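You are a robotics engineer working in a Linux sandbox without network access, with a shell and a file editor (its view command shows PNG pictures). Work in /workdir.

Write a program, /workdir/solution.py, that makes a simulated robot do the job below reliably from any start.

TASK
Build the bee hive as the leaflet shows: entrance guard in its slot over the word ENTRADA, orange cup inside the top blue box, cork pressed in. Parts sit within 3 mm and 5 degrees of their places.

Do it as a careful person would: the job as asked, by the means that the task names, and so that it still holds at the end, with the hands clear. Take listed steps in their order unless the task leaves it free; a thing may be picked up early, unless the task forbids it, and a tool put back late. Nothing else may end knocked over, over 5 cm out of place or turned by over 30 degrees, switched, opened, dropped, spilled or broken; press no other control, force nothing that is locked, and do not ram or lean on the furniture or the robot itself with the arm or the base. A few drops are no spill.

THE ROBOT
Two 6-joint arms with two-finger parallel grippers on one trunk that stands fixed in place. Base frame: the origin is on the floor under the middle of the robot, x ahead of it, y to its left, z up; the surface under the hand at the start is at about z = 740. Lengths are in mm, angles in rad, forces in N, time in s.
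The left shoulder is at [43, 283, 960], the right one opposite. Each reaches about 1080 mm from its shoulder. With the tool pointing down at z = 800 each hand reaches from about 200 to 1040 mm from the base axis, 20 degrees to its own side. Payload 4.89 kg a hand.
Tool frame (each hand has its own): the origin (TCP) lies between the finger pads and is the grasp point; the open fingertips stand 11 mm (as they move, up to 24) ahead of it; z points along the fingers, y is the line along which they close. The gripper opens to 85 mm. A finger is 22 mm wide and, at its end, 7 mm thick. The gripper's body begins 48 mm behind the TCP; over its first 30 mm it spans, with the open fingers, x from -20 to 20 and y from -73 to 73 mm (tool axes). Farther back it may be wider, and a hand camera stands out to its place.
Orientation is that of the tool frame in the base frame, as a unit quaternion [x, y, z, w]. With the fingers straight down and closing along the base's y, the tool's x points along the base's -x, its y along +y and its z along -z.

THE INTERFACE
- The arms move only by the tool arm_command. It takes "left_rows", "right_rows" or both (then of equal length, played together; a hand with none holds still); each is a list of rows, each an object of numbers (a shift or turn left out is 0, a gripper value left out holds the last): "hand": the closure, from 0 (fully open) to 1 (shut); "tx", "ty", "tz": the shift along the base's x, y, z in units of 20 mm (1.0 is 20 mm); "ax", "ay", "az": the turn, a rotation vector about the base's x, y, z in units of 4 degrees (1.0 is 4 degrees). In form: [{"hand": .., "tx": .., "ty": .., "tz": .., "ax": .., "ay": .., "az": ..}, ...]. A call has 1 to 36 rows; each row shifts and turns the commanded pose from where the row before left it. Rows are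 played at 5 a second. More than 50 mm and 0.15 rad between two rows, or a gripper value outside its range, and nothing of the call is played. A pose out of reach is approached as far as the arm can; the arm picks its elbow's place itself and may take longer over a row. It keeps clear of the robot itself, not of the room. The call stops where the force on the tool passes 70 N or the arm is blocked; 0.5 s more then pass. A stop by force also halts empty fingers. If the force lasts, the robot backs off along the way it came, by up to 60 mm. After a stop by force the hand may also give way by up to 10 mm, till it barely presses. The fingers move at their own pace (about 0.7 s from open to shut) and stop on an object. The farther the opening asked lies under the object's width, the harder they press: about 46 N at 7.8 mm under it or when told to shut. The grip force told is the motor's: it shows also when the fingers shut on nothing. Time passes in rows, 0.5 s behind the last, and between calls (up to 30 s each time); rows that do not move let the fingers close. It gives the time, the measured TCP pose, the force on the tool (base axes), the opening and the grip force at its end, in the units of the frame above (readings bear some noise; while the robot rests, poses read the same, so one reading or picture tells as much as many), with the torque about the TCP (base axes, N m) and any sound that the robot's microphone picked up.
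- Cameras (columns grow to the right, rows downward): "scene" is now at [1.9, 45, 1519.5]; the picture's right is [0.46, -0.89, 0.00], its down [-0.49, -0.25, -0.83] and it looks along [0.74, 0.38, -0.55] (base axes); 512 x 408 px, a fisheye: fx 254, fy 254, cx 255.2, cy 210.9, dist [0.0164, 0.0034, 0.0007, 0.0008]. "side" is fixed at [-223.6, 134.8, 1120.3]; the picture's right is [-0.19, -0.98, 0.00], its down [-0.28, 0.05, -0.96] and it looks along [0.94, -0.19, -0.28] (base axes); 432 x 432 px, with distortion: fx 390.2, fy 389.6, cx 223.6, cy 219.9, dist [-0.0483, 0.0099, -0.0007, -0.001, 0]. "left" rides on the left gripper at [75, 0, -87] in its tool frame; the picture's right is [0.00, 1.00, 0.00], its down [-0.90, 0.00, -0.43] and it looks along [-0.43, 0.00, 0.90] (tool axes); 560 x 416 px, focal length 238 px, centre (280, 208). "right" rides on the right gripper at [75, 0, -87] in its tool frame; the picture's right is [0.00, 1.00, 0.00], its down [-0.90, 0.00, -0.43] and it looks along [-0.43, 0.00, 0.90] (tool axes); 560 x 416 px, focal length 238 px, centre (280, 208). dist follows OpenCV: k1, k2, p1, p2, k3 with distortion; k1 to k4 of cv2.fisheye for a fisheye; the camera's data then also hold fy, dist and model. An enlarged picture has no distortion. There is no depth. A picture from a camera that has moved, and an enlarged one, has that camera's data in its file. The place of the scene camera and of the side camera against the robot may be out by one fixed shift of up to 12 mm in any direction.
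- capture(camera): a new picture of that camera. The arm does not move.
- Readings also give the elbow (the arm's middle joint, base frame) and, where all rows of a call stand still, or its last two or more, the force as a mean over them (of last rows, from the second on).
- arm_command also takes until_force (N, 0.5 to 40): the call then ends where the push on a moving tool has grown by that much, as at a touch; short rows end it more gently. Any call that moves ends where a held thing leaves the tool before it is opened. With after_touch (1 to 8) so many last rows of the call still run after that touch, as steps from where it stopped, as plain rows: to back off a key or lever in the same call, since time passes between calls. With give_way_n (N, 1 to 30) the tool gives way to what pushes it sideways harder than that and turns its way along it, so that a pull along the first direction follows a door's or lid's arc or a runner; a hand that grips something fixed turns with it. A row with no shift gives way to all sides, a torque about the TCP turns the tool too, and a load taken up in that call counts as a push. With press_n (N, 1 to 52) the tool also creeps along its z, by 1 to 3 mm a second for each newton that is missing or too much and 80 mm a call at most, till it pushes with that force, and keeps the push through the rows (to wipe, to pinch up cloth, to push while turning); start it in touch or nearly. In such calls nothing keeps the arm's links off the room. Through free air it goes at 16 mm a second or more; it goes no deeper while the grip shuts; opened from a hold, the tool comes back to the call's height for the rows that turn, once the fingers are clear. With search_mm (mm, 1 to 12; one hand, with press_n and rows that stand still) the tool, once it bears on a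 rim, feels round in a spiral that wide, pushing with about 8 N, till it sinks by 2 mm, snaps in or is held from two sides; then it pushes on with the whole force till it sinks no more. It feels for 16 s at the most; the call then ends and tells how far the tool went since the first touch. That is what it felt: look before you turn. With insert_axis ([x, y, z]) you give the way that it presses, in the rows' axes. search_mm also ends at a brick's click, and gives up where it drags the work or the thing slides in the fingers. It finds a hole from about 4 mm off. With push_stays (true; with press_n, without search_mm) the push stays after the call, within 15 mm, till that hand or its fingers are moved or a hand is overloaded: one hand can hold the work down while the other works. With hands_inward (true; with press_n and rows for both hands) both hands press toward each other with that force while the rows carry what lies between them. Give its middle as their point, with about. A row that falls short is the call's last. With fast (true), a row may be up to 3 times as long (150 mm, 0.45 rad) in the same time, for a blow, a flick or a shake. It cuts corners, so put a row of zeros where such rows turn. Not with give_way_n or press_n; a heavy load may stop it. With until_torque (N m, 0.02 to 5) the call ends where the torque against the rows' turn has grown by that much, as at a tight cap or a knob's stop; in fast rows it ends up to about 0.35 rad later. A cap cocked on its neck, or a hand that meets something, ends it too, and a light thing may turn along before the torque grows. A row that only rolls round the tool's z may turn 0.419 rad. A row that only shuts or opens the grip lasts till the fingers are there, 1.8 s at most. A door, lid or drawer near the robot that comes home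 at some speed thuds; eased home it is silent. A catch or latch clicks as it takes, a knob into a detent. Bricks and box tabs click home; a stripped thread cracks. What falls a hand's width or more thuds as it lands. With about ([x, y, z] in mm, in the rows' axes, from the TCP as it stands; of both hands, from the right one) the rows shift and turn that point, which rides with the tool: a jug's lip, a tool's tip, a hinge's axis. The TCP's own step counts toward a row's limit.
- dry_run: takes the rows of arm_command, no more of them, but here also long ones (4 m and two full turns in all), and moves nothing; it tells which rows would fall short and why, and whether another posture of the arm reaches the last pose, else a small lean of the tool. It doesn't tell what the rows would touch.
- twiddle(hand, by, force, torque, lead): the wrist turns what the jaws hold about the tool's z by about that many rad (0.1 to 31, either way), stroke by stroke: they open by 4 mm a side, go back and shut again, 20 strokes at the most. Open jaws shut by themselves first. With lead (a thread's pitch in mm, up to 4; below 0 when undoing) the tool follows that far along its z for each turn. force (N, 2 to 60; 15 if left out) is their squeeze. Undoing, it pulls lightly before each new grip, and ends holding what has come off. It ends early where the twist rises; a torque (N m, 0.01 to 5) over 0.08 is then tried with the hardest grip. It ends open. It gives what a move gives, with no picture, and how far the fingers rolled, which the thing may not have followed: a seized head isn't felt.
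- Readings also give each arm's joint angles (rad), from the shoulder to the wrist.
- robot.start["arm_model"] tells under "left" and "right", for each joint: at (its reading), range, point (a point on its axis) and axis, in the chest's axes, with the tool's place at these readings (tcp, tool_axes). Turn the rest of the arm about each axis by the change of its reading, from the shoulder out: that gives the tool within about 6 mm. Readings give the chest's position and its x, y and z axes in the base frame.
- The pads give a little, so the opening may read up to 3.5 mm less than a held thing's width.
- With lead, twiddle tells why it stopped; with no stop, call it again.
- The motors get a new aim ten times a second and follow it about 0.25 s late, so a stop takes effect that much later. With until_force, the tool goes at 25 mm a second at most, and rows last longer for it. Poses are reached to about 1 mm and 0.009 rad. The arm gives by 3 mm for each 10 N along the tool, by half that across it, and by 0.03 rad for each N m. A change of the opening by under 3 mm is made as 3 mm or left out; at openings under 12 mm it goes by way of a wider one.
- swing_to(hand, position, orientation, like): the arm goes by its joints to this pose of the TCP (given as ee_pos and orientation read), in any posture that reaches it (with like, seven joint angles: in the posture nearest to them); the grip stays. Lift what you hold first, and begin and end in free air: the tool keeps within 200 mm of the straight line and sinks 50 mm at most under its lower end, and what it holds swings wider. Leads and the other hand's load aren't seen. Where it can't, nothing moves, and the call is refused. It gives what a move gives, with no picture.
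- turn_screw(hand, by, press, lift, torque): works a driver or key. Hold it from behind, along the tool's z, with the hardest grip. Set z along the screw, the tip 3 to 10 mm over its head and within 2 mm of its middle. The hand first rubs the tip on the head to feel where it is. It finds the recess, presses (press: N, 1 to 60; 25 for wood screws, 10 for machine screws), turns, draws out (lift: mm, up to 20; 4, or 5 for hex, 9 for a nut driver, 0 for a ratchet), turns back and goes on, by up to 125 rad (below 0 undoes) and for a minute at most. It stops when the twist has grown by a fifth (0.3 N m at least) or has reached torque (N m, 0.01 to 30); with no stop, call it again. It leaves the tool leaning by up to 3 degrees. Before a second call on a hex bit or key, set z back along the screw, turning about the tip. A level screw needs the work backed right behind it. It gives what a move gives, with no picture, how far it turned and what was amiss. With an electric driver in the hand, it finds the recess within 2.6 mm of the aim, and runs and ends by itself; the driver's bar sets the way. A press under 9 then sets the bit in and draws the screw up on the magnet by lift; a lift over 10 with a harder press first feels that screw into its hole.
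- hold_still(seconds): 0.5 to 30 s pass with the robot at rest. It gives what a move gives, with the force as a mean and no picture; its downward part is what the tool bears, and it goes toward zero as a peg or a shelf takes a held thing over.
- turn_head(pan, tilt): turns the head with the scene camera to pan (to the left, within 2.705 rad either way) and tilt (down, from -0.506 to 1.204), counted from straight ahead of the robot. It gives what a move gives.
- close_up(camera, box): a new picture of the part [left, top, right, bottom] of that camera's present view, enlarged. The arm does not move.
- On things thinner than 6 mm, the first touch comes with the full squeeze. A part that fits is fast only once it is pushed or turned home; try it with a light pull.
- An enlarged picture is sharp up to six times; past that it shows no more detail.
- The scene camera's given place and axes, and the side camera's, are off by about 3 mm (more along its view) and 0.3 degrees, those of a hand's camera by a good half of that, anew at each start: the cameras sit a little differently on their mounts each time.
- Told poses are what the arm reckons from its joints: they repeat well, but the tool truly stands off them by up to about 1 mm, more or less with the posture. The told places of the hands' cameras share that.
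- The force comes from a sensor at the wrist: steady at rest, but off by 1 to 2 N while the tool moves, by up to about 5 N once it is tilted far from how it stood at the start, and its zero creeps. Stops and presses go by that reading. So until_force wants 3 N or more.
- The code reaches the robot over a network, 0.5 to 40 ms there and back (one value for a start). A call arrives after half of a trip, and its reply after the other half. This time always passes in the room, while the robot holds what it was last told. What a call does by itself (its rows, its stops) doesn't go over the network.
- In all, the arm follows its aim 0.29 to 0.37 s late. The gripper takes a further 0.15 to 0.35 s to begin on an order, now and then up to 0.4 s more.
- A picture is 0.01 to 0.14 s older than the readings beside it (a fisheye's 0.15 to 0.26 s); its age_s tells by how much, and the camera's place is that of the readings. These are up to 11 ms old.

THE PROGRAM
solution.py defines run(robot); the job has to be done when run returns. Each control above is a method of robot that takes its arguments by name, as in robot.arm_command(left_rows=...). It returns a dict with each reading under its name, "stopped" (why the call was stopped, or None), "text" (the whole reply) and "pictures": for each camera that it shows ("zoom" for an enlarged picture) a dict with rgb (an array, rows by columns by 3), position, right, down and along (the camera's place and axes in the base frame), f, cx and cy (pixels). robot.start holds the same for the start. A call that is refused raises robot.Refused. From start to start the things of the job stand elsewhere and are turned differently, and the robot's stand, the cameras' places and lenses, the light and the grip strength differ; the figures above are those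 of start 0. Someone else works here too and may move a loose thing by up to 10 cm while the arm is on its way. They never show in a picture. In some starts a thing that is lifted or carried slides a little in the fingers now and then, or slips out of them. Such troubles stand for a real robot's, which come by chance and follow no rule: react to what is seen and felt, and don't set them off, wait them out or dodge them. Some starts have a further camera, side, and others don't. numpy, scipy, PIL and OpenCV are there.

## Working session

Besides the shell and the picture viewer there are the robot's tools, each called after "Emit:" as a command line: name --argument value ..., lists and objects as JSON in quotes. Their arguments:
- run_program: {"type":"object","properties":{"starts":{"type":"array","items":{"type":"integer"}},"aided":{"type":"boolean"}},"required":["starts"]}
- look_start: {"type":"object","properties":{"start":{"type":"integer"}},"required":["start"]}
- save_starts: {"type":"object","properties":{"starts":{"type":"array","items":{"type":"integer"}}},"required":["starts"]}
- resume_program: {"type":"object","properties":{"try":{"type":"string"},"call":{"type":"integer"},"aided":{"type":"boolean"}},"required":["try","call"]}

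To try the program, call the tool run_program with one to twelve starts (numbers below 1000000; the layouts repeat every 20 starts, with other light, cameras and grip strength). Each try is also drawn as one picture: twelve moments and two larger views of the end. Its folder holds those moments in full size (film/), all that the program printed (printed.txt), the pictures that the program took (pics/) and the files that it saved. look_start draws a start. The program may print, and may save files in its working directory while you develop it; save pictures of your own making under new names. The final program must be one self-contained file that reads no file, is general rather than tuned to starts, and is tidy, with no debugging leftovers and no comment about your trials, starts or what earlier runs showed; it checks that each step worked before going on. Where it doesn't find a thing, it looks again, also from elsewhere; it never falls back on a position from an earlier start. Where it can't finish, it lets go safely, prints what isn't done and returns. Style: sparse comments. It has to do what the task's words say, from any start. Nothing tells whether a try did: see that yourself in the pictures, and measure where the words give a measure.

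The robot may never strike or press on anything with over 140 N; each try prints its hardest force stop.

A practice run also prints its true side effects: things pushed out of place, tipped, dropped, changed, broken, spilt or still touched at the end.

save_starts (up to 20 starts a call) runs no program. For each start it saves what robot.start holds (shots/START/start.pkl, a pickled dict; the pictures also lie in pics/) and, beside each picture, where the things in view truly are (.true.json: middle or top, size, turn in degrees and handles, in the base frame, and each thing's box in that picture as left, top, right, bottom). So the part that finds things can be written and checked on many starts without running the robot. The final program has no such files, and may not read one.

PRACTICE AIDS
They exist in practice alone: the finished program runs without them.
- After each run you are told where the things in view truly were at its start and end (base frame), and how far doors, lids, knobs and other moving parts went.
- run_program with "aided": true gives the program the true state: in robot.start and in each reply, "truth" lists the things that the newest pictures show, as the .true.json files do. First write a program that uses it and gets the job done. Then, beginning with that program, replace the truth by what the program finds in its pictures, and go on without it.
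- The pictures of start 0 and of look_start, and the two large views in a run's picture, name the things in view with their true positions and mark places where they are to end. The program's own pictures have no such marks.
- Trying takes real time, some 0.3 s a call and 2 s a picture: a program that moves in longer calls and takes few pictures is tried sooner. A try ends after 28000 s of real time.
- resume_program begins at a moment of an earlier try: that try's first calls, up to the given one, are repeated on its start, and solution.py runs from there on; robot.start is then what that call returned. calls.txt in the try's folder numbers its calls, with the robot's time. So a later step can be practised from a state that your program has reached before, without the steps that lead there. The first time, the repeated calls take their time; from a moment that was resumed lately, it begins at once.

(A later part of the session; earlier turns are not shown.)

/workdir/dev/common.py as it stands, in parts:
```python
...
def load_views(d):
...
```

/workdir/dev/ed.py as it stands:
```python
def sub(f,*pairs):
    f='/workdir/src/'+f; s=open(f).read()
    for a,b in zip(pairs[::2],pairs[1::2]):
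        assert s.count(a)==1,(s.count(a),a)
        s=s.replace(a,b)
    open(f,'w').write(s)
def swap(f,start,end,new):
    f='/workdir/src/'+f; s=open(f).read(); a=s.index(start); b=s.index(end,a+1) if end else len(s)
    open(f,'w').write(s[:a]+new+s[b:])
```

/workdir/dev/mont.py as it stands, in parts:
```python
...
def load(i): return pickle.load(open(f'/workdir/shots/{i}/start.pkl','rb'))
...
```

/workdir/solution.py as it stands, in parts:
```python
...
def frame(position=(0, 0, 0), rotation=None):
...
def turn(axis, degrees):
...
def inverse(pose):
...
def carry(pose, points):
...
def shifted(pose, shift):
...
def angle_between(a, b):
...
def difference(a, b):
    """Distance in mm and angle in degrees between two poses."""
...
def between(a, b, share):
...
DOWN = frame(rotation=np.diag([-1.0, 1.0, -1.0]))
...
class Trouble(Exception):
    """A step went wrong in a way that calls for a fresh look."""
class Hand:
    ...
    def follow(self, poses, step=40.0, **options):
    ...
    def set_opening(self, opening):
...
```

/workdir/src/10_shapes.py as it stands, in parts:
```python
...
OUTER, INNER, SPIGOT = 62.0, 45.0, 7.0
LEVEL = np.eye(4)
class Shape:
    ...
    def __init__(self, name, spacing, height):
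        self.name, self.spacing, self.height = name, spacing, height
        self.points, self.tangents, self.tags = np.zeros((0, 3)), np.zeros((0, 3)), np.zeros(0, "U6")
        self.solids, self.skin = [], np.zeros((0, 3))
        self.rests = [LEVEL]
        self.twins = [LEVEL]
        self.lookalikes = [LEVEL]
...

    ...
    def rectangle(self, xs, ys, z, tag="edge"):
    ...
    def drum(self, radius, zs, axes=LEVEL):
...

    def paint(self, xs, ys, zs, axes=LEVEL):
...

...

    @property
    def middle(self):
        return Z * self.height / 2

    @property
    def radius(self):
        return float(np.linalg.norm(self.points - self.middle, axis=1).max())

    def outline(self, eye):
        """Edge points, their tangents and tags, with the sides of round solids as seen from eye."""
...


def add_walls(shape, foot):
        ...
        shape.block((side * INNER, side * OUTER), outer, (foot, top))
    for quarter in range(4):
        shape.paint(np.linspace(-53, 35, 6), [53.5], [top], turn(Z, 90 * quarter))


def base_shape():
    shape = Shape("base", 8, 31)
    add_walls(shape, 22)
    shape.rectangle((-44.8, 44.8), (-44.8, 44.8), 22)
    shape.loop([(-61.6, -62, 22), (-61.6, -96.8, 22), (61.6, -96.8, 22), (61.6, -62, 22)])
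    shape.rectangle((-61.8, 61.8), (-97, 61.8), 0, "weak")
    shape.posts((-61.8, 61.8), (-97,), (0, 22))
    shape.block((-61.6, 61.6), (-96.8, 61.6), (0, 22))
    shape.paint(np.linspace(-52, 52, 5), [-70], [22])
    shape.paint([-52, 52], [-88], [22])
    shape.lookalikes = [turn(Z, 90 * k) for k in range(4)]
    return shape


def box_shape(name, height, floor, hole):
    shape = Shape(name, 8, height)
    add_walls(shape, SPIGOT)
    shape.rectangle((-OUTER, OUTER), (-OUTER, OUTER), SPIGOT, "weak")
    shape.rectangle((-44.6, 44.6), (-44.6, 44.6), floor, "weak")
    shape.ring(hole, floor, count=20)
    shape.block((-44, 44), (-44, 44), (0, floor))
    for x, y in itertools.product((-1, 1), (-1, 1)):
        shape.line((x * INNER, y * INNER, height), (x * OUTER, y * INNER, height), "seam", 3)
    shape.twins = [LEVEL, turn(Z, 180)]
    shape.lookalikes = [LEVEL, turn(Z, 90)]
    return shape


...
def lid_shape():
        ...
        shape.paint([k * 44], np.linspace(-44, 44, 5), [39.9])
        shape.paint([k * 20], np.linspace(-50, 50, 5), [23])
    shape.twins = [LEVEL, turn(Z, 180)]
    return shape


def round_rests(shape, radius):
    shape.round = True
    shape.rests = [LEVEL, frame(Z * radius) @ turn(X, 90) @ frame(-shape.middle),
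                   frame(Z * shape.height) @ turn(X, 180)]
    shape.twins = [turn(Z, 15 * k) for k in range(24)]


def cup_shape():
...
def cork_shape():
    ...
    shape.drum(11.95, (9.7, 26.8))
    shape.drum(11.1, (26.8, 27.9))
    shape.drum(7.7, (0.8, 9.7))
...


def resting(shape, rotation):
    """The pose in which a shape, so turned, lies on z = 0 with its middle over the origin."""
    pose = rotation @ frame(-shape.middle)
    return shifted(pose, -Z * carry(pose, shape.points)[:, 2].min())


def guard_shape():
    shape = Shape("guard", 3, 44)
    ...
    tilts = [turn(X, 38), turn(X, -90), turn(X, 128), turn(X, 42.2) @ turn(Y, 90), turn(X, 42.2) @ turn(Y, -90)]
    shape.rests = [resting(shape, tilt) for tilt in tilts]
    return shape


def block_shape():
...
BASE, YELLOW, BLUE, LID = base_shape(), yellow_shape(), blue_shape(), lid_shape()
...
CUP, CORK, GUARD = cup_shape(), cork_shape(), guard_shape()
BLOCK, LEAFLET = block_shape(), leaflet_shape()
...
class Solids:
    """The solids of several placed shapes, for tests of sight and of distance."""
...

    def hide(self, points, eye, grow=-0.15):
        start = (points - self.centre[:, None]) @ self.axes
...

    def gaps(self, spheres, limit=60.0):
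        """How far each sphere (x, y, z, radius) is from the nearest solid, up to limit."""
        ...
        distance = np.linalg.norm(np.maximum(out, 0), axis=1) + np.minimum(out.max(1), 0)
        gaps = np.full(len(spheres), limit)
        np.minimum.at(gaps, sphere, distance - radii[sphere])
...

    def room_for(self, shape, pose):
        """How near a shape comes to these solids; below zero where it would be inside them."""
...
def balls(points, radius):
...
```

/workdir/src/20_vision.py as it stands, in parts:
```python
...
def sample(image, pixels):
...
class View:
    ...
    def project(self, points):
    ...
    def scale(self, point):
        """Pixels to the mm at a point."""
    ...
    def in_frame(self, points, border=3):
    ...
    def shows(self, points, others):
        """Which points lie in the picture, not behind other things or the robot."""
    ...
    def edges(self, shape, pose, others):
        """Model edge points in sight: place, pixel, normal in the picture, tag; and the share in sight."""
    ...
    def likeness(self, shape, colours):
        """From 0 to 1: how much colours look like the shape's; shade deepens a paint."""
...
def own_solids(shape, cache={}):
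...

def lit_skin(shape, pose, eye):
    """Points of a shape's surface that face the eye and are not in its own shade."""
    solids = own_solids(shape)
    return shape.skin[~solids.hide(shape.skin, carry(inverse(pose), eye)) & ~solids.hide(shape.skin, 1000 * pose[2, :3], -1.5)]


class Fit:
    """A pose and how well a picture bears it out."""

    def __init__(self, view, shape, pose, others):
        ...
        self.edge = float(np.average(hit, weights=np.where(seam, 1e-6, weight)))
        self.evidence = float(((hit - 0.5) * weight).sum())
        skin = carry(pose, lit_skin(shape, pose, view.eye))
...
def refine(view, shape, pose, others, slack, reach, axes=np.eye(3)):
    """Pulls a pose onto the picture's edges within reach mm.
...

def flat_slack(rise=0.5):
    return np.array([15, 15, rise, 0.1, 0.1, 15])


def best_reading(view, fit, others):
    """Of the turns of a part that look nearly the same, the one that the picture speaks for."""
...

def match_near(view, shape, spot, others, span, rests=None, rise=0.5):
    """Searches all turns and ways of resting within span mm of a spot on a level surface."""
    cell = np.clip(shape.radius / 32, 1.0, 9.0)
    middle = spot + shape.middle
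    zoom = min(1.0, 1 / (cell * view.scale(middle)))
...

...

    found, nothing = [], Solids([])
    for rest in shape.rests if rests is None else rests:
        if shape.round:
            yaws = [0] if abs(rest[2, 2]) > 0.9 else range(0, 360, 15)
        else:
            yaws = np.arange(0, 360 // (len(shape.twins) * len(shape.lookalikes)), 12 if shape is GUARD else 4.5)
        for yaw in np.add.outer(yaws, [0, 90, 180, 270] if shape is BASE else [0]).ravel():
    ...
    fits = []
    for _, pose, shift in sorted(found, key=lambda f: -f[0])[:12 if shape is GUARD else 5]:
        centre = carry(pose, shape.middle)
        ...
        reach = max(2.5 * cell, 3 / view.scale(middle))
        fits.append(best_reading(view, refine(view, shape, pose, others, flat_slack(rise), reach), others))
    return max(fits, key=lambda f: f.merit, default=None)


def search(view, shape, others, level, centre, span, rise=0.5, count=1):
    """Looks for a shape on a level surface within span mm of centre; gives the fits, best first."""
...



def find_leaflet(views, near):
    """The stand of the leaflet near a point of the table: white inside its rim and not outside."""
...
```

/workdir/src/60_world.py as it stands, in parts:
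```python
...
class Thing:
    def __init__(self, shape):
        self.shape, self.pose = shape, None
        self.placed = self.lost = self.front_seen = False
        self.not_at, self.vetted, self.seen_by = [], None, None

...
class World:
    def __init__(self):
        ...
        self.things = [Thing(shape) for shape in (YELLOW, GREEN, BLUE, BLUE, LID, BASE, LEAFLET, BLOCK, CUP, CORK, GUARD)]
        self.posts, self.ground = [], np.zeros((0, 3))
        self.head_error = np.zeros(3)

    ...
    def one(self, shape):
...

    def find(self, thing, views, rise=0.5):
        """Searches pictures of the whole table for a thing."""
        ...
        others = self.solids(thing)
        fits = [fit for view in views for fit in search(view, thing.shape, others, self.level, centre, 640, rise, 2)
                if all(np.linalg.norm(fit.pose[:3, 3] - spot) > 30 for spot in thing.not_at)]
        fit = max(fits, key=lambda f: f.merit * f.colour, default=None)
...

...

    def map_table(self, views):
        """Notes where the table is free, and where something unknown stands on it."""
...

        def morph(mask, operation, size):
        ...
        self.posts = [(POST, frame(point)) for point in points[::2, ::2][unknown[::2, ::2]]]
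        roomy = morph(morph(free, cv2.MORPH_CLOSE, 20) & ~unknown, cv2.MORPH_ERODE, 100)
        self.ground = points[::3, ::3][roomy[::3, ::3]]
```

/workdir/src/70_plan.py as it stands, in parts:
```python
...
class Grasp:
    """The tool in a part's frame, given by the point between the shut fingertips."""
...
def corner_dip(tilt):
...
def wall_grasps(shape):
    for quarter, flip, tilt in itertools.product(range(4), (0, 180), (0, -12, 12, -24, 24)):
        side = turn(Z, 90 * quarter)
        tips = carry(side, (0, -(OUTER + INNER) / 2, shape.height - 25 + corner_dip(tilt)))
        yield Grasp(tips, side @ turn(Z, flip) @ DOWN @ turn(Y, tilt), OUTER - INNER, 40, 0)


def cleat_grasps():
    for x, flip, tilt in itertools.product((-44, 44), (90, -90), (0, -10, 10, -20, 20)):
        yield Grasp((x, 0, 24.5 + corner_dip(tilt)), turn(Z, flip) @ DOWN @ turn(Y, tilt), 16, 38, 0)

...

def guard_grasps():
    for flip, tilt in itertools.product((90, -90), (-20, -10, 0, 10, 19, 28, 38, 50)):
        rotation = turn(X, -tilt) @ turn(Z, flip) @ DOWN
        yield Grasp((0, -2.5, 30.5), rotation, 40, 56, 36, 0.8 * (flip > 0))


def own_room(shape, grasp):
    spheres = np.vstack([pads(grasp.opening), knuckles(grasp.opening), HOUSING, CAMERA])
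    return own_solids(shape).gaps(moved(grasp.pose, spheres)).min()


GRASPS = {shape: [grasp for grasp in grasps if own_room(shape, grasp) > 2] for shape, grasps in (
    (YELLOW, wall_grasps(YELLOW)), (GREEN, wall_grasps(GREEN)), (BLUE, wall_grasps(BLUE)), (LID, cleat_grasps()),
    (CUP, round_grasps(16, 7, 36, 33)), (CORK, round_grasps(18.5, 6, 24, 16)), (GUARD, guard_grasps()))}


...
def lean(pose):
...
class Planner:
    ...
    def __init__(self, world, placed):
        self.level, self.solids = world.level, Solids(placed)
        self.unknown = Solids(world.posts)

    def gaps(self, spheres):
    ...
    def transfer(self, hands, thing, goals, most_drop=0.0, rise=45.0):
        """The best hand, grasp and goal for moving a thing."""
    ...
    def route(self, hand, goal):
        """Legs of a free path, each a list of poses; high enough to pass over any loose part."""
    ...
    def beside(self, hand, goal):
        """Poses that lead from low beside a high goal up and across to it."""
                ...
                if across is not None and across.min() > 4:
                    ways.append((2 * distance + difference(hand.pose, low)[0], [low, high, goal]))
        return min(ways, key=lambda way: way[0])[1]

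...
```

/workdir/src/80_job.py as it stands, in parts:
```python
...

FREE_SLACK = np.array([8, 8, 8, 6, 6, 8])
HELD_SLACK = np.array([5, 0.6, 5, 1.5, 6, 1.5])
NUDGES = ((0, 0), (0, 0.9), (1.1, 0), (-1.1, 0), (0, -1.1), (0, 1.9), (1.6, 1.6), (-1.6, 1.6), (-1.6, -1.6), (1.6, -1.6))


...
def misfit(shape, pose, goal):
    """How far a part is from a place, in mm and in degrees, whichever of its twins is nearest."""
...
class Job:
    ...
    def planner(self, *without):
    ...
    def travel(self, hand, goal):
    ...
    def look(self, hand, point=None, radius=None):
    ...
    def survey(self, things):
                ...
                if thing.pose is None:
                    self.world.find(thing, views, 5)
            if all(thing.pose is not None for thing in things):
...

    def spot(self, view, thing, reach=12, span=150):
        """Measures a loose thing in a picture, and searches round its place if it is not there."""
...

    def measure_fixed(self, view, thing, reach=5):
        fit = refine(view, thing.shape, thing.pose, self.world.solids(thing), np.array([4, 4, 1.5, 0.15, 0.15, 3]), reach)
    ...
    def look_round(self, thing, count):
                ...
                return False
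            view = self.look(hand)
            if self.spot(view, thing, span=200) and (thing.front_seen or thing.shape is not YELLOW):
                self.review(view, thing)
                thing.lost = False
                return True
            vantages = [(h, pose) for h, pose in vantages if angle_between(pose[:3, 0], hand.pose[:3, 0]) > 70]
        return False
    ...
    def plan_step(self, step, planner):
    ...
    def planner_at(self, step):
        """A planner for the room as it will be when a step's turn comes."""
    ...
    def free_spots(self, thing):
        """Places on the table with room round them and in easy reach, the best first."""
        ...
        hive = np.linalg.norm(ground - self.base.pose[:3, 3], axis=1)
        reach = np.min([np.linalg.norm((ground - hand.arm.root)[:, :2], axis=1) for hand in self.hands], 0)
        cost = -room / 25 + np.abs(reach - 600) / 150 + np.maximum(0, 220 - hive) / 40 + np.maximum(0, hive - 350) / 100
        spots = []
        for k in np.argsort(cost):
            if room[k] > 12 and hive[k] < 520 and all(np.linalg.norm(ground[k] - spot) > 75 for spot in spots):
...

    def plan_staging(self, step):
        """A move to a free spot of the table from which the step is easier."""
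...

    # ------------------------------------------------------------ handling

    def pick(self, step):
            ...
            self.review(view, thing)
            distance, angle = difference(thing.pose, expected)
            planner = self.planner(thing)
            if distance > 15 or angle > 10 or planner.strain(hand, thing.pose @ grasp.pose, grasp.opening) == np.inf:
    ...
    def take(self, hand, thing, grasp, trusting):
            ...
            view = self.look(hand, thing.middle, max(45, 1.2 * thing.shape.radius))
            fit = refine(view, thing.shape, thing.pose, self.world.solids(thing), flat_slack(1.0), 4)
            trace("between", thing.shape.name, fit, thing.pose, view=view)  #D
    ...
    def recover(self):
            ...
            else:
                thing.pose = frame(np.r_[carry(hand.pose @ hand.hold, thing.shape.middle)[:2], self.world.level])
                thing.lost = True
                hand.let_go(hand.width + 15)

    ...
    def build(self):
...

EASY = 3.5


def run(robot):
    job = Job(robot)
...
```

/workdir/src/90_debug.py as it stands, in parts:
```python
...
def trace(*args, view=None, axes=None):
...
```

View /workdir/view/a.png

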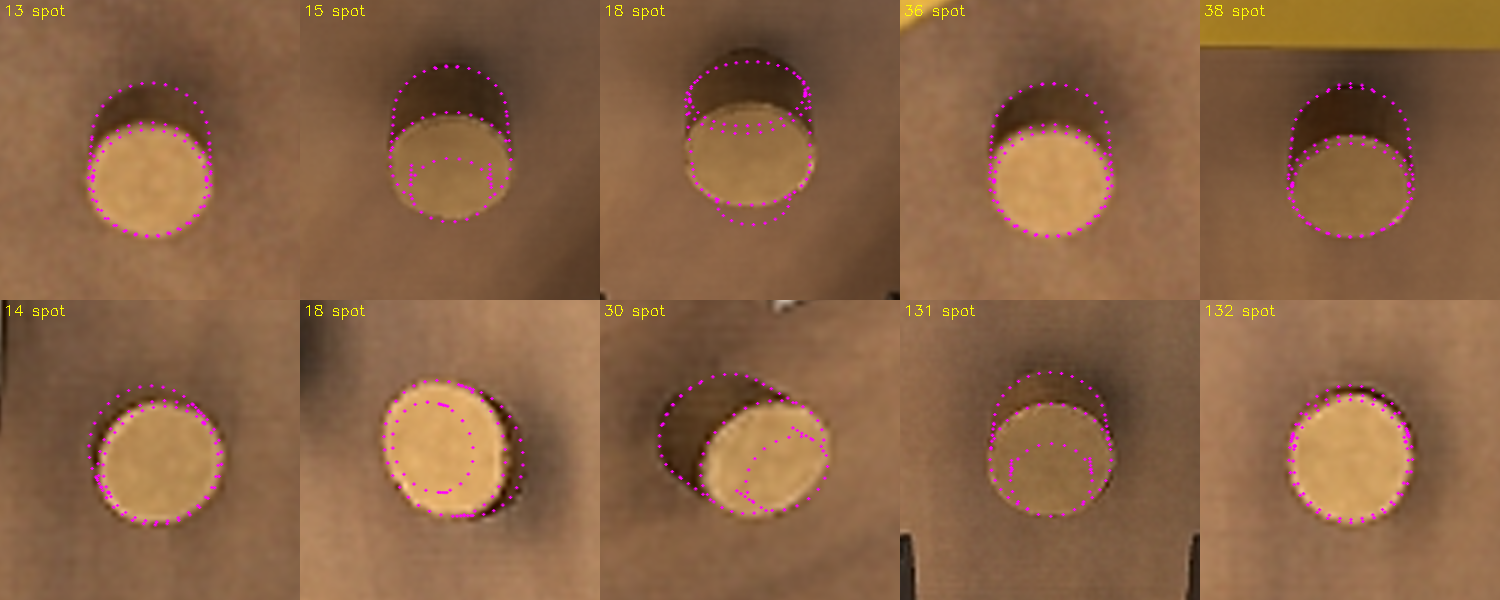

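```bash
cd /workdir && python3 - <<'E'
exec(open('dev/ed.py').read())
# ---- shapes
swap('10_shapes.py','    def hide(self','    def gaps(self','''    def cast(self, points, rays, grow):
        """How far along each ray, as a share of it, the first solid begins; 1 where there is none."""
        start = (points - self.centre[:, None]) @ self.axes
        ray = rays @ self.axes
        ray[np.abs(ray) < 1e-9] = 1e-9
        half = self.half[:, None] + grow
        a, b = (-half - start) / ray, (half - start) / ray
        near, far = np.minimum(a, b).max(2), np.maximum(a, b).min(2)
        if self.is_round.any():
            p, d = start[self.is_round, :, :2], ray[self.is_round, :, :2]
            dd, pd = (d * d).sum(2), (p * d).sum(2)
            chord = np.sqrt(np.maximum(pd * pd - dd * ((p * p).sum(2) - half[self.is_round, :, 0] ** 2), 0))
            near[self.is_round] = np.maximum(near[self.is_round], (-pd - chord) / dd)
            far[self.is_round] = np.minimum(far[self.is_round], (-pd + chord) / dd)
        return np.where((near < far) & (far > 0), near, 1).min(0, initial=1)

    def hide(self, points, eye, grow=-0.15):
        return self.cast(points, eye - points, grow) < 1

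    def sink(self, points, level):
        """How far points can sink till they meet a solid or the level."""
        depth = points[:, 2] - level
        return depth * self.cast(points, np.outer(depth, (1e-4, 1e-4, -1)), 0)

''')
sub('10_shapes.py',
'''        self.rests = [LEVEL]
''','''        self.rests, self.tumbles = [LEVEL], []
''',
'''    shape.twins = [LEVEL, turn(Z, 180)]
    shape.lookalikes = [LEVEL, turn(Z, 90)]
    return shape
''','''    for quarter in range(4):
        shape.paint(np.linspace(-45, 45, 3), [OUTER], [15, height - 8], turn(Z, 90 * quarter))
        shape.paint(np.linspace(-53, 35, 4), [53.5], [SPIGOT], turn(Z, 90 * quarter))
    shape.twins = [LEVEL, turn(Z, 180)]
    shape.lookalikes = [LEVEL, turn(Z, 90)]
    return with_tumbles(shape, 90)


def resting(shape, rotation):
    """The pose in which a shape, so turned, lies on z = 0 with its middle over the origin."""
    pose = rotation @ frame(-shape.middle)
    return shifted(pose, -Z * shape.lowest(pose))


def with_tumbles(shape, period):
    """Adds the ways in which a fallen part may lean; its looks repeat after period degrees."""
    for tilt in range(0, 181, 15):
        count = max(1, round(period / 15 * math.sin(math.radians(tilt))))
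        shape.tumbles += [resting(shape, turn(X, tilt) @ turn(Z, period * k / count)) for k in range(count)]
    return shape
''',
'''    def outline(self, eye):''','''    def lowest(self, pose):
        corners = np.array(list(itertools.product((-1, 1), repeat=3)))
        blocks = [carry(axes, corners * half) for axes, half, is_round in self.solids if not is_round]
        return carry(pose, np.vstack([self.points, *blocks]))[:, 2].min()

    def outline(self, eye):''',
'''        shape.paint([k * 20], np.linspace(-50, 50, 5), [23])
    shape.twins = [LEVEL, turn(Z, 180)]
    return shape
''','''        shape.paint([k * 20], np.linspace(-50, 50, 5), [23])
        shape.paint([k * 55], np.linspace(-50, 50, 5), [7.6])
        shape.paint([k * 63.7], np.linspace(-50, 50, 3), [15])
        shape.paint(np.linspace(-50, 50, 3), [k * 63.7], [15])
    shape.rectangle((-44, 44), (-44, 44), 0.5, "weak")
    shape.twins = [LEVEL, turn(Z, 180)]
    return with_tumbles(shape, 180)
''',
'''    shape.twins = [turn(Z, 15 * k) for k in range(24)]
''','''    shape.twins = [turn(Z, 15 * k) for k in range(24)]
    with_tumbles(shape, 1)
''',
'''def resting(shape, rotation):
    """The pose in which a shape, so turned, lies on z = 0 with its middle over the origin."""
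    pose = rotation @ frame(-shape.middle)
    return shifted(pose, -Z * carry(pose, shape.points)[:, 2].min())


''','',
'''    shape.rests = [resting(shape, tilt) for tilt in tilts]
    return shape
''','''    shape.rests = [resting(shape, tilt) for tilt in tilts]
    shape.tumbles = shape.rests + [resting(shape, turn(X, tilt) @ turn(Y, 90 * k)) for tilt in (-55, -25, 5) for k in range(4)]
    return shape
''',
'''    shape.rectangle((-44.6, 44.6), (-44.6, 44.6), floor, "weak")
''','''    shape.rectangle((-44.6, 44.6), (-44.6, 44.6), floor, "weak")
    shape.rectangle((-43, 43), (-43, 43), 0, "weak")
''')
# ---- vision
swap('20_vision.py','def lit_skin','class Fit','''def lit_skin(shape, pose, eye):
    """Points of a shape's surface that face both the eye and the sky."""
    solids, up = own_solids(shape), pose[2, :3]
    skin = shape.skin[solids.gaps(balls(shape.skin - up, 0), 1) < -0.3]
    return skin[~solids.hide(skin, carry(inverse(pose), eye)) & ~solids.hide(skin, 1000 * up, -1.5)]


''')
sub('20_vision.py','self.evidence = float(((hit - 0.5) * weight).sum())','self.evidence = float(((hit - 0.6) * weight).sum()) * 1.25',
'''def match_near(view, shape, spot, others, span, rests=None, rise=0.5):
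    """Searches all turns and ways of resting within span mm of a spot on a level surface."""
    cell = np.clip(shape.radius / 32, 1.0, 9.0)
''','''def match_near(view, shape, spot, others, span, rise=0.5, fallen=False):
    """Searches all turns and ways of resting within span mm of a spot on a level surface."""
    cell = max(1.0, shape.radius / (18 if fallen else 32))
''',
'''    for rest in shape.rests if rests is None else rests:
        if shape.round:
            yaws = [0] if abs(rest[2, 2]) > 0.9 else range(0, 360, 15)
        else:
''','''    for rest in shape.tumbles if fallen else shape.rests:
        if shape.round:
            yaws = [0] if abs(rest[2, 2]) > 0.99 else range(0, 360, 15)
        elif fallen:
            yaws = range(0, 360, 12)
        else:
''',
'''[:12 if shape is GUARD else 5]:''','''[:30 if fallen else 12 if shape is GUARD else 5]:''',
'''        fits.append(best_reading(view, refine(view, shape, pose, others, flat_slack(rise), reach), others))
    return max(fits, key=lambda f: f.merit, default=None)
''','''        if fallen:
            pose = refine(view, shape, pose, others, 2 * FREE_SLACK, reach).pose
        fits.append(refine(view, shape, pose, others, FREE_SLACK if fallen else flat_slack(rise), reach))
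    return max((best_reading(view, fit, others) for fit in fits), key=lambda f: f.merit, default=None)
''',
'''def flat_slack(''','''FREE_SLACK = np.array([8, 8, 8, 6, 6, 8])


def flat_slack(''')
swap('20_vision.py','def search(','def find_leaflet','''def search(view, shape, others, level, centre, span, rise=0.5, count=1, fallen=False):
    """Looks for a shape within span mm of centre; if it has fallen, also aslant or on other things."""
    cell = max(3.0, shape.radius / 12)
    offsets = np.arange(-span, span + 1, cell)
    table = np.dstack([*np.meshgrid(centre[0] + offsets, centre[1] + offsets), np.full((len(offsets),) * 2, level)])
    spots = tinted_spots(view, shape, others, table, cell)[:count + (1 if fallen else 4)]
    if fallen:
        heights = np.float32([400 - others.sink(row + 400 * Z, level) for row in table])
        heights = cv2.dilate(heights, np.ones((13 if shape.radius > 40 else 1,) * 2))
        tops = tinted_spots(view, shape, others, table + heights[..., None] * Z, cell)
        spots += [spot for spot in tops if spot[2] > level + 4][:count + 1]
    fits = [match_near(view, shape, spot, others, 0.5 * shape.radius + 8, rise, fallen) for spot in spots]
    fits = [fit for fit in fits if fit and fit.good and is_borne(shape, fit.pose, others, level, 4 + 2 * rise + 6 * fallen)]
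    return sorted(fits, key=lambda f: -f.merit * f.colour)


def is_borne(shape, pose, others, level, slack):
    """Whether a shape would touch the table or another thing, and be inside neither."""
    return abs(min(others.room_for(shape, pose), shape.lowest(pose) - level)) < slack


def tinted_spots(view, shape, others, ground, cell):
    """Points of a grid over which a picture has a patch of the shape's colour, the strongest first."""
    points = ground + 0.6 * shape.height * Z
    tint = sample(view.likeness(shape, view.colours), view.project(points)) * view.in_frame(points, 0)
    busy = np.flatnonzero(tint > 0.05)
    for chunk in np.array_split(busy, len(busy) // 3000 + 1):
        tint.flat[chunk[others.hide(points.reshape(-1, 3)[chunk], view.eye, 5.0)]] = 0
    sigma = 0.5 * shape.radius / cell
    blob = cv2.GaussianBlur(tint, (0, 0), sigma)
    least = max(0.05, 0.25 * blob.max())
    if shape.radius < 40:
        blob, least = blob - 2.3 * cv2.GaussianBlur(tint, (0, 0), 2.5 * sigma), 0.012
    peaks = np.argwhere((blob >= cv2.dilate(blob, np.ones((2 * round(1.5 * sigma) + 1,) * 2))) & (blob > least))
    return [ground[i, j] for i, j in sorted(peaks, key=lambda p: -blob[tuple(p)])]


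''')
# ---- world
sub('60_world.py','def find(self, thing, views, rise=0.5):','def find(self, thing, views):',
'''        fits = [fit for view in views for fit in search(view, thing.shape, others, self.level, centre, 640, rise, 2)
''','''        rise = 2 if self.head_error.any() else 5
        fits = [fit for view in views for fallen in {False, thing.fallen}
                for fit in search(view, thing.shape, others, self.level, centre, 640, rise, 2, fallen)
''',
'self.placed = self.lost = self.front_seen = False','self.placed = self.lost = self.fallen = self.front_seen = False',
'''    def map_table(self''','''    def slack(self, thing):
        """How far off a thing's pose may be: more where it does not simply lie on the table."""
        tilt = min(angle_between(rest[2, :3], thing.pose[2, :3]) for rest in thing.shape.rests)
        return flat_slack(0.8) if tilt < 2 and abs(thing.shape.lowest(thing.pose) - self.level) < 2.5 else FREE_SLACK / 2

    def inland(self, point):
        """How far a point is from the table's edge and from unknown things."""
        return np.linalg.norm(self.brink - point[:2], axis=1).min(initial=500)

    def map_table(self''',
'''        roomy = morph(morph(free, cv2.MORPH_CLOSE, 20) & ~unknown, cv2.MORPH_ERODE, 100)
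        self.ground = points[::3, ::3][roomy[::3, ::3]]
''','''        free = morph(free, cv2.MORPH_CLOSE, 20) & ~unknown
        self.brink = points[morph(free, cv2.MORPH_DILATE, 20) & ~free][:, :2]
        self.ground = points[::3, ::3][morph(free, cv2.MORPH_ERODE, 100)[::3, ::3]]
''','self.posts, self.ground = [], np.zeros((0, 3))','self.posts, self.ground, self.brink = [], np.zeros((0, 3)), np.zeros((0, 2))')
# ---- planning
sub('70_plan.py','''        self.unknown = Solids(world.posts)
''','''        self.unknown, self.inland = Solids(world.posts), world.inland
''',
'''                    ways.append((2 * distance + difference(hand.pose, low)[0], [low, high, goal]))
''','''                    under = np.r_[carry(low @ hand.hold, hand.load.shape.middle)[:2], self.level + 20]
                    hazard = 4 * max(0, 150 - self.inland(under)) - 2 * self.solids.gaps(balls(under, hand.load.shape.radius), 20)[0]
                    ways.append((2 * distance + hazard + difference(hand.pose, low)[0], [low, high, goal]))
''',
'''        yield Grasp(tips, side @ turn(Z, flip) @ DOWN @ turn(Y, tilt), OUTER - INNER, 40, 0)
''','''        yield Grasp(tips, side @ turn(Z, flip) @ DOWN @ turn(Y, tilt), OUTER - INNER, 40, 0)
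    for quarter, flip, end, tilt in itertools.product(range(4), (0, 180), (-1, 1), (36, 48)):
        side = turn(Z, 90 * quarter)
        tips = carry(side, (22 * end, -(OUTER + INNER) / 2, shape.height - 16))
        yield Grasp(tips, side @ turn(Y, end * tilt) @ turn(Z, flip) @ DOWN, OUTER - INNER, 34, 0, 2)
''',
'(0, -10, 10, -20, 20)):','(0, -10, 10, -20, 20, -35, 35, -50, 50)):')
swap('70_plan.py','def guard_grasps','def own_room','''def guard_grasps():
    for flip, tilt in itertools.product((90, -90), (-20, -10, 0, 10, 19, 28, 38, 50)):
        yield Grasp((0, -2.5, 30.5), turn(X, -tilt) @ turn(Z, flip) @ DOWN, 40, 56, 36, 0.8 * (flip > 0))
    for flip, tilt in itertools.product((90, -90), (-32, -42)):
        yield Grasp((0, 0.3 - corner_dip(90 + tilt), 33), turn(X, -tilt) @ turn(Z, flip) @ DOWN, 40, 54, 36, 2)
    for flip, quarter, tilt in itertools.product((90, -90), range(4), (70, 90, 110)):
        rotation = turn(Y, 90 * quarter) @ turn(X, -tilt) @ turn(Z, flip) @ DOWN
        width = 44 if quarter % 2 else 40
        yield Grasp(22 * Z + 4 * rotation[:3, 2], rotation, width, width + 14, width - 4, 3)
    for flip, corner in itertools.product((0, 180), (45, 135, 225, 315)):
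        rotation = turn(Y, corner) @ turn(Z, flip) @ DOWN
        yield Grasp(22 * Z - 14 * rotation[:3, 2], rotation, 4, 20, 0, 3)


''')
# ---- job
sub('80_job.py','FREE_SLACK = np.array([8, 8, 8, 6, 6, 8])\n','EASY = 3.5\n','''EASY = 3.5


def run''','def run','self.world.find(thing, views, 5)','self.world.find(thing, views)')
swap('80_job.py','    def spot(self','    def measure_fixed','''    def spot(self, view, thing, span, thorough=True):
        """Measures a loose thing in a picture, and searches round its place if it is not there."""
        shape, others, level = thing.shape, self.world.solids(thing), self.world.level
        fit = refine(view, shape, thing.pose, others, self.world.slack(thing), 12 if span > 30 else 4)
        fit = best_reading(view, fit, others)
        unmoved = fit.crisp and not thing.lost and misfit(shape, fit.pose, thing.pose)[0] < 3
        if not (unmoved or fit.certain):
            fit = max([fit] + search(view, shape, others, level, thing.middle, span), key=lambda f: f.merit)
        if not (unmoved or fit.certain) and thorough and shape.tumbles:
            fits = search(view, shape, others, level, thing.middle, span, fallen=True)
            fit = max([fit] + fits, key=lambda f: f.merit * (1.15 if f is fit else 1))
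        found = unmoved or (fit.sure if thorough else fit.certain)
        trace("spot", shape.name, fit, thing.pose, view=view)  #D
        if found:
            thing.front_seen = fit.rails > 5 or (thing.front_seen and difference(thing.pose, fit.pose)[1] < 30)
            thing.pose = fit.pose
            thing.pose = refine(view, shape, fit.pose, others, self.world.slack(thing), 2).pose
        return found

    def examine(self, hand, thing, span):
        """Finds a thing in a wide picture and measures it in an enlarged one."""
        view, before = self.look(hand), thing.pose
        if self.spot(view, thing, span):
            if thing.shape.radius > 40 or self.spot(self.look(hand, thing.middle, 65), thing, 24):
                thing.lost = False
                self.review(view, thing)
                return True
        thing.pose, thing.lost = before, True
        return False

    def review(self, view, *without):
        """Keeps up with the other loose things that a picture shows."""
        for thing in self.world.things:
            if thing.placed or thing.shape in (BASE, LEAFLET) or thing in without or thing.pose is None:
                continue
            in_sight = view.edges(thing.shape, thing.pose, self.world.solids(thing))[4]
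            if in_sight > 0.8 and view.scale(thing.middle) > 0.65:
                self.spot(view, thing, 120, thorough=False)

''')
sub('20_vision.py','''    @property
    def merit(self):''','''    @property
    def certain(self):
        return self.good and self.edge > 0.85 and self.in_sight > 0.5

    @property
    def merit(self):''')
sub('80_job.py','''            view = self.look(hand)
            if self.spot(view, thing, span=200) and (thing.front_seen or thing.shape is not YELLOW):
                self.review(view, thing)
                thing.lost = False
                return True
''','''            if self.examine(hand, thing, 200) and (thing.front_seen or thing.shape is not YELLOW):
                return True
''','''            view = self.look(hand)
            if not self.spot(view, thing):
                thing.lost = True
                continue
            self.review(view, thing)
''','''            if not self.examine(hand, thing, 150):
                continue
''','''            distance, angle = difference(thing.pose, expected)
            planner''','''            distance, angle = difference(thing.pose, expected)
            planner''',
'self.world.solids(thing), flat_slack(1.0), 4)','self.world.solids(thing), self.world.slack(thing), 4)',
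'''                thing.pose = frame(np.r_[carry(hand.pose @ hand.hold, thing.shape.middle)[:2], self.world.level])
                thing.lost = True
''','''                pose = hand.pose @ hand.hold
                fall = self.world.solids(thing).sink(carry(pose, thing.shape.points), self.world.level).min()
                thing.pose = shifted(pose, -fall * Z)
                thing.lost = thing.fallen = True
''',
'''        reach = np.min(''','''        inland = np.array([self.world.inland(point) for point in ground])
        reach = np.min(''',
'''np.maximum(0, hive - 350) / 100
''','''np.maximum(0, hive - 350) / 100
        cost += np.maximum(0, 130 - inland) / 50
''')
swap('80_job.py','    def plan_staging','    # ------------------------------------------------------------ handling','''    def plan_staging(self, step, rest):
        """A move to a free spot of the table, and a way of resting there, from which the step is easier."""
        thing, shape, start = step.thing, step.thing.shape, step.thing.pose
        now, then, plans = self.planner(thing), self.planner_at(step), []

        def poses(spot, rest):
            yaws = [0] if shape.round and rest is shape.rests[0] else range(0, 360, 30)
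            return [frame(spot) @ turn(Z, yaw) @ rest for yaw in yaws]

        for count, spot in enumerate(self.free_spots(thing)):
            movable = False
            for staged in poses(spot, rest):
                plan = now.transfer(self.hands, thing, [staged @ twin for twin in shape.twins], TABLE_DROP, 70)
                if plan:
                    movable, thing.pose = True, staged
                    later = self.plan_step(step, then)
                    if later is None and rest is not shape.rests[0]:
                        later = now.transfer(self.hands, thing, poses(spot, shape.rests[0]), TABLE_DROP, 70)
                    thing.pose = start
                    if later:
                        plan.later = later.cost
                        plans.append(plan)
            if any(plan.later < 1.5 + 0.5 * count for plan in plans) or (count > 3 and not movable and not plans):
                break
        return min(plans, key=lambda plan: plan.cost + 2 * plan.later, default=None)

    def choose(self, step):
        """The plan for a step's part: straight to its place, or first to a better spot."""
        shape = step.thing.shape
        plan = self.plan_step(step, self.planner_at(step))
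        if plan and plan.cost < EASY and not (shape.round and lean(plan.goal @ plan.grasp.pose) > 20):
            return plan
        for rest in shape.rests:
            staging = self.plan_staging(step, rest)
            if staging and (plan is None or staging.later < plan.cost - 1):
                return staging
            if plan:
                break
        return plan

''')
sub('80_job.py','EASY = 3.5\n','EASY, TABLE_DROP = 3.5, 0\n')
E
cat >> src/90_debug.py <<'E'


# practice only: let go of parts on purpose, to exercise the recovery
_DROPS = {}
_bring, _follow = Job.bring, Hand.follow


def _test_bring(self, hand, goal):
    todo = _DROPS.get(hand.load.shape.name)
    if todo:
        where = todo.pop(0)
        way = self.planner(hand.load).beside(hand, goal)
        if where == "low":
            legs = self.planner(hand.load).route(hand, way[0])
            poses = [p for leg in legs for p in leg]
            hand.follow(poses[:max(1, len(poses) * 2 // 3)])
        else:
            self.travel(hand, way[0])
            if len(way) > 1:
                hand.follow([between(way[0], way[1], where)] if where <= 1 else [way[1], between(way[1], way[2], where - 1)])
        hand.set_opening(hand.width + 3.2)
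        trace("DROP", hand.load.shape.name, where, hand.pose[:3, 3])
        raise Trouble("let go on purpose")
    _bring(self, hand, goal)


Job.bring = _test_bring
E
cat > dev/build.sh <<'E'
#!/bin/bash
# build.sh [final | 'python dict of practice drops']: concatenates src into solution.py; "final" strips the trace lines
cd /workdir
if [ "$1" = final ]; then cat src/[0-8]*.py | grep -v '#D$' > solution.py; else cat src/[0-9]*.py > solution.py; [ -n "$1" ] && echo "_DROPS.update($1)" >> solution.py; fi
python3 -m py_compile solution.py && wc -l solution.py
E
dev/build.sh; cat > /tmp/r3.py <<'E'
exec(open('/workdir/dev/common.py').read())
print({s.name:(len(g),len(s.tumbles)) for s,g in GRASPS.items()})
for d,ks in (('013_start45',(13,15,18,36,38)),('013_start47',(14,18,30,131,132))):
    V=load_views('/workdir/runs/'+d)
    for k in ks:
        w,n,v,p=V[k-1]; t=time.time()
        f=search(v,CORK,Solids([]),740,p[:3,3],60); g=search(v,CORK,Solids([]),740,p[:3,3],60,fallen=True)
        _LOUD=True; trace(k,*f[:1],*g[:1],time.time()-t)
E
python3 /tmp/r3.py
```

```text
1989 solution.py
{'yellow box': (40, 48), 'green box': (40, 48), 'blue box': (40, 48), 'lid': (36, 92), 'cup': (432, 13), 'cork': (432, 13), 'guard': (52, 17)}
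13 0.24
15 0.24
18 0.25
36 0.25
38 0.03
14 0.23
18 0.23
30 0.23
131 0.24
132 0.24
```

```bash
cd /workdir && cat > /tmp/r4.py <<'E'
exec(open('/workdir/dev/common.py').read())
V=load_views('/workdir/runs/013_start45'); w,n,v,p=V[12]
print(len(lit_skin(CORK,p,v.eye)), own_solids(CORK).gaps(balls(CORK.skin-Z,0),1).round(1))
for s,gs in ((BLUE,wall_grasps(BLUE)),(GUARD,guard_grasps()),(LID,cleat_grasps())):
    gs=list(gs); print(s.name,[round(own_room(s,g),1) for g in gs][(40 if s is BLUE else 0):][:60])
E
python3 /tmp/r4.py
```

```text
0 [0 0 0 0 0 0 0 0 0 0 0 0 0 0 0 0 0 0 1 1 1 1]
blue box [np.float64(-0.7), np.float64(-5.5), np.float64(-0.7), np.float64(-5.5), np.float64(-0.7), np.float64(-5.5), np.float64(-0.7), np.float64(-5.5), np.float64(-0.7), np.float64(-5.5), np.float64(-0.7), np.float64(-5.5), np.float64(-0.7), np.float64(-5.5), np.float64(-0.7), np.float64(-5.5), np.float64(-0.7), np.float64(-5.5), np.float64(-0.7), np.float64(-5.5), np.float64(-0.7), np.float64(-5.5), np.float64(-0.7), np.float64(-5.5), np.float64(-0.7), np.float64(-5.5), np.float64(-0.7), np.float64(-5.5), np.float64(-0.7), np.float64(-5.5), np.float64(-0.7), np.float64(-5.5)]
guard [np.float64(8.0), np.float64(8.0), np.float64(8.0), np.float64(8.0), np.float64(8.0), np.float64(8.0), np.float64(8.0), np.float64(8.0), np.float64(8.0), np.float64(8.0), np.float64(8.0), np.float64(8.0), np.float64(8.0), np.float64(8.0), np.float64(8.0), np.float64(8.0), np.float64(7.5), np.float64(7.7), np.float64(7.5), np.float64(7.7), np.float64(7.0), np.float64(7.0), np.float64(7.0), np.float64(7.0), np.float64(7.0), np.float64(7.0), np.float64(7.0), np.float64(7.0), np.float64(7.0), np.float64(7.0), np.float64(7.0), np.float64(7.0), np.float64(7.0), np.float64(7.0), np.float64(7.0), np.float64(7.0), np.float64(7.0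), np.float64(7.0), np.float64(7.0), np.float64(7.0), np.float64(7.0), np.float64(7.0), np.float64(7.0), np.float64(7.0), np.float64(8.0), np.float64(5.6), np.float64(5.6), np.float64(8.0), np.float64(8.0), np.float64(5.6), np.float64(5.6), np.float64(8.0)]
lid [np.float64(3.0), np.float64(3.5), np.float64(3.5), np.float64(3.8), np.float64(3.8), np.float64(3.9), np.float64(3.9), np.float64(3.7), np.float64(3.7), np.float64(3.0), np.float64(3.5), np.float64(3.5), np.float64(3.8), np.float64(3.8), np.float64(3.9), np.float64(3.9), np.float64(3.7), np.float64(3.7), np.float64(3.0), np.float64(3.5), np.float64(3.5), np.float64(3.8), np.float64(3.8), np.float64(3.9), np.float64(3.9), np.float64(3.7), np.float64(3.7), np.float64(3.0), np.float64(3.5), np.float64(3.5), np.float64(3.8), np.float64(3.8), np.float64(3.9), np.float64(3.9), np.float64(3.7), np.float64(3.7)]
```

```bash
cd /workdir && python3 - <<'E'
exec(open('dev/ed.py').read())
sub('10_shapes.py','gaps = np.full(len(spheres), limit)','gaps = np.full(len(spheres), float(limit))')
swap('70_plan.py','    for quarter, flip, end, tilt','def cleat_grasps','\n\n')
sub('70_plan.py','(0, -12, 12, -24, 24)):','(0, -12, 12, -24, 24, -36, 36, -48, 48)):')
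E
dev/build.sh; python3 /tmp/r3.py
```

```text
1985 solution.py
{'yellow box': (56, 48), 'green box': (56, 48), 'blue box': (56, 48), 'lid': (36, 92), 'cup': (432, 13), 'cork': (432, 13), 'guard': (52, 17)}
13 [[906.7, 22.6, 768.1] yaw 0.0 tilt 180.0 e0.75 c0.90 s1.00 m6] [[904.2, 23.9, 773.4] yaw 15.7 tilt 178.8 e0.76 c0.90 s1.00 m6] 1.11
15 [[907.1, 28.9, 768.1] yaw 0.0 tilt 180.0 e0.66 c0.82 s1.00 m4] [[917.2, 35.0, 751.2] yaw -59.5 tilt 65.6 e0.72 c0.82 s1.00 m6] 1.23
18 [[907.1, 29.2, 768.1] yaw 0.0 tilt 180.0 e0.67 c0.83 s1.00 m4] [[907.6, 29.5, 768.2] yaw -103.9 tilt 176.4 e0.70 c0.83 s1.00 m6] 0.82
36 [[907.3, 22.7, 768.0] yaw 0.0 tilt 180.0 e0.81 c0.92 s1.00 m8] [[908.5, 22.2, 766.2] yaw 165.6 tilt 178.1 e0.82 c0.92 s1.00 m8] 1.07
38 0.03
14 [[718.6, 318.4, 768.1] yaw -0.0 tilt 180.0 e0.76 c0.93 s1.00 m5] [[718.2, 316.9, 774.0] yaw -31.9 tilt 175.1 e0.78 c0.93 s1.00 m7] 0.98
18 [[716.1, 314.9, 768.0] yaw 0.0 tilt 180.0 e0.75 c0.94 s1.00 m7] [[715.8, 313.7, 767.1] yaw 179.0 tilt 175.4 e0.82 c0.96 s1.00 m10] 1.14
30 [[713.3, 322.2, 768.0] yaw 0.0 tilt 180.0 e0.80 c0.77 s1.00 m7] [[712.3, 322.3, 767.3] yaw -150.8 tilt 177.0 e0.81 c0.85 s1.00 m7] 0.94
131 [[719.9, 317.2, 768.3] yaw 0.0 tilt 180.0 e0.63 c0.85 s1.00 m2] [[717.7, 316.5, 775.6] yaw -105.3 tilt 166.1 e0.69 c0.87 s1.00 m6] 0.79
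132 [[718.0, 317.5, 768.0] yaw 0.0 tilt 180.0 e0.67 c0.93 s1.00 m2] 1.07
```

```bash
cd /workdir && python3 - <<'E'
exec(open('dev/ed.py').read())
sub('10_shapes.py','shape.drum(11.1, (26.8, 27.9))','shape.drum(11.1, (20, 27.9))')
E
dev/build.sh; python3 /tmp/r3.py; cat dev/t4.py | head -30; cat /tmp/f.py
```

```text
1985 solution.py
{'yellow box': (56, 48), 'green box': (56, 48), 'blue box': (56, 48), 'lid': (36, 92), 'cup': (432, 13), 'cork': (432, 13), 'guard': (52, 17)}
13 [[903.0, 25.0, 740.0] yaw 0.0 tilt 0.0 e0.92 c0.90 s1.00 m9] [[903.3, 24.9, 741.5] yaw -30.9 tilt 2.4 e0.92 c0.91 s1.00 m9] 1.21
15 [[902.8, 26.4, 740.0] yaw 0.0 tilt 0.0 e0.88 c0.81 s1.00 m14] [[903.1, 26.5, 739.9] yaw -135.0 tilt 0.7 e0.89 c0.81 s1.00 m14] 1.37
18 [[902.7, 26.7, 740.0] yaw -0.0 tilt 0.0 e0.92 c0.81 s1.00 m16] [[902.7, 26.3, 740.4] yaw 105.3 tilt 1.2 e0.93 c0.81 s1.00 m16] 0.91
36 [[903.4, 25.0, 739.9] yaw -0.0 tilt 0.0 e0.94 c0.91 s1.00 m9] [[905.0, 23.7, 736.7] yaw -15.0 tilt 1.1 e0.96 c0.92 s1.00 m10] 1.23
38 0.03
14 [[716.5, 317.2, 740.0] yaw 0.0 tilt 0.0 e0.97 c0.93 s1.00 m8] [[716.6, 318.1, 739.7] yaw 73.5 tilt 1.9 e0.96 c0.94 s1.00 m8] 1.12
18 [[716.7, 317.2, 740.0] yaw 0.0 tilt 0.0 e0.95 c0.94 s1.00 m10] [[716.7, 316.3, 736.8] yaw 89.9 tilt 0.6 e0.96 c0.94 s1.00 m10] 1.25
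30 [[716.2, 317.4, 740.0] yaw 0.0 tilt 0.0 e0.97 c0.86 s1.00 m9] [[716.1, 318.5, 739.2] yaw -149.6 tilt 1.6 e0.96 c0.87 s1.00 m9] 1.03
131 [[716.1, 317.1, 740.0] yaw -0.0 tilt 0.0 e0.82 c0.84 s1.00 m10] [[716.7, 317.2, 740.2] yaw -0.6 tilt 1.6 e0.84 c0.85 s1.00 m11] 0.80
132 [[716.6, 317.4, 740.0] yaw 0.0 tilt 0.0 e0.95 c0.91 s1.00 m7] [[720.3, 316.5, 742.1] yaw -152.3 tilt 8.8 e0.98 c0.92 s1.00 m7] 1.12
exec(open('/workdir/dev/common.py').read())
ims=[]
for d in sorted(glob.glob('runs/008_*'))[:int(sys.argv[1])]:
    tr=[t for t in pickle.load(open(d+'/truth.pkl','rb')) if t['name'] in TS]
    pics=[loadpic(f) for f in sorted(glob.glob(d+'/pics/*zoom.png'))]
    brown=table_colour(pics[1]['rgb']); print(d)
    for p in pics[1:2]+pics[:1]:
        v=View(p,brown); placed=[]; o=[]
        for s in (YELLOW,GREEN,BLUE,LID,LEAFLET,BASE,BLOCK,CUP,GUARD,CORK):
            t0=time.time(); fits=search(v,s,Solids(placed),740,[750,0],600,rise=5,count=2 if s is BLUE else 1); dt=time.time()-t0
            for k,f in enumerate(fits):
                c=[true_pose(t) for t in tr if TS[t['name']] is s]
                e=min(((np.linalg.norm(carry(f.pose,s.middle)-carry(P,s.middle)),min(difference(f.pose@w,P)[1] for w in s.twins)) for P in c),default=(-1,-1))
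                o.append(f'{s.name[:5]}{"+"*k} {e[0]:.0f}mm {e[1]:.0f}d e{f.edge:.2f} c{f.colour:.2f} m{f.merit:.0f} {dt:.1f}s')
                if k<(2 if s is BLUE else 1): placed.append((s,f.pose))
        print('   ',' | '.join(o)); ims.append(draw(v,placed))
save('view/a.png',grid(ims[:12],4))
import sys
for l in sys.stdin:
    if '|' in l: print('   ',' | '.join(x for x in l.strip().split(' | ') if x[:4] in('leaf','guar','cork','cup ','cup+') and '++' not in x))
    else: print(l.strip())
```

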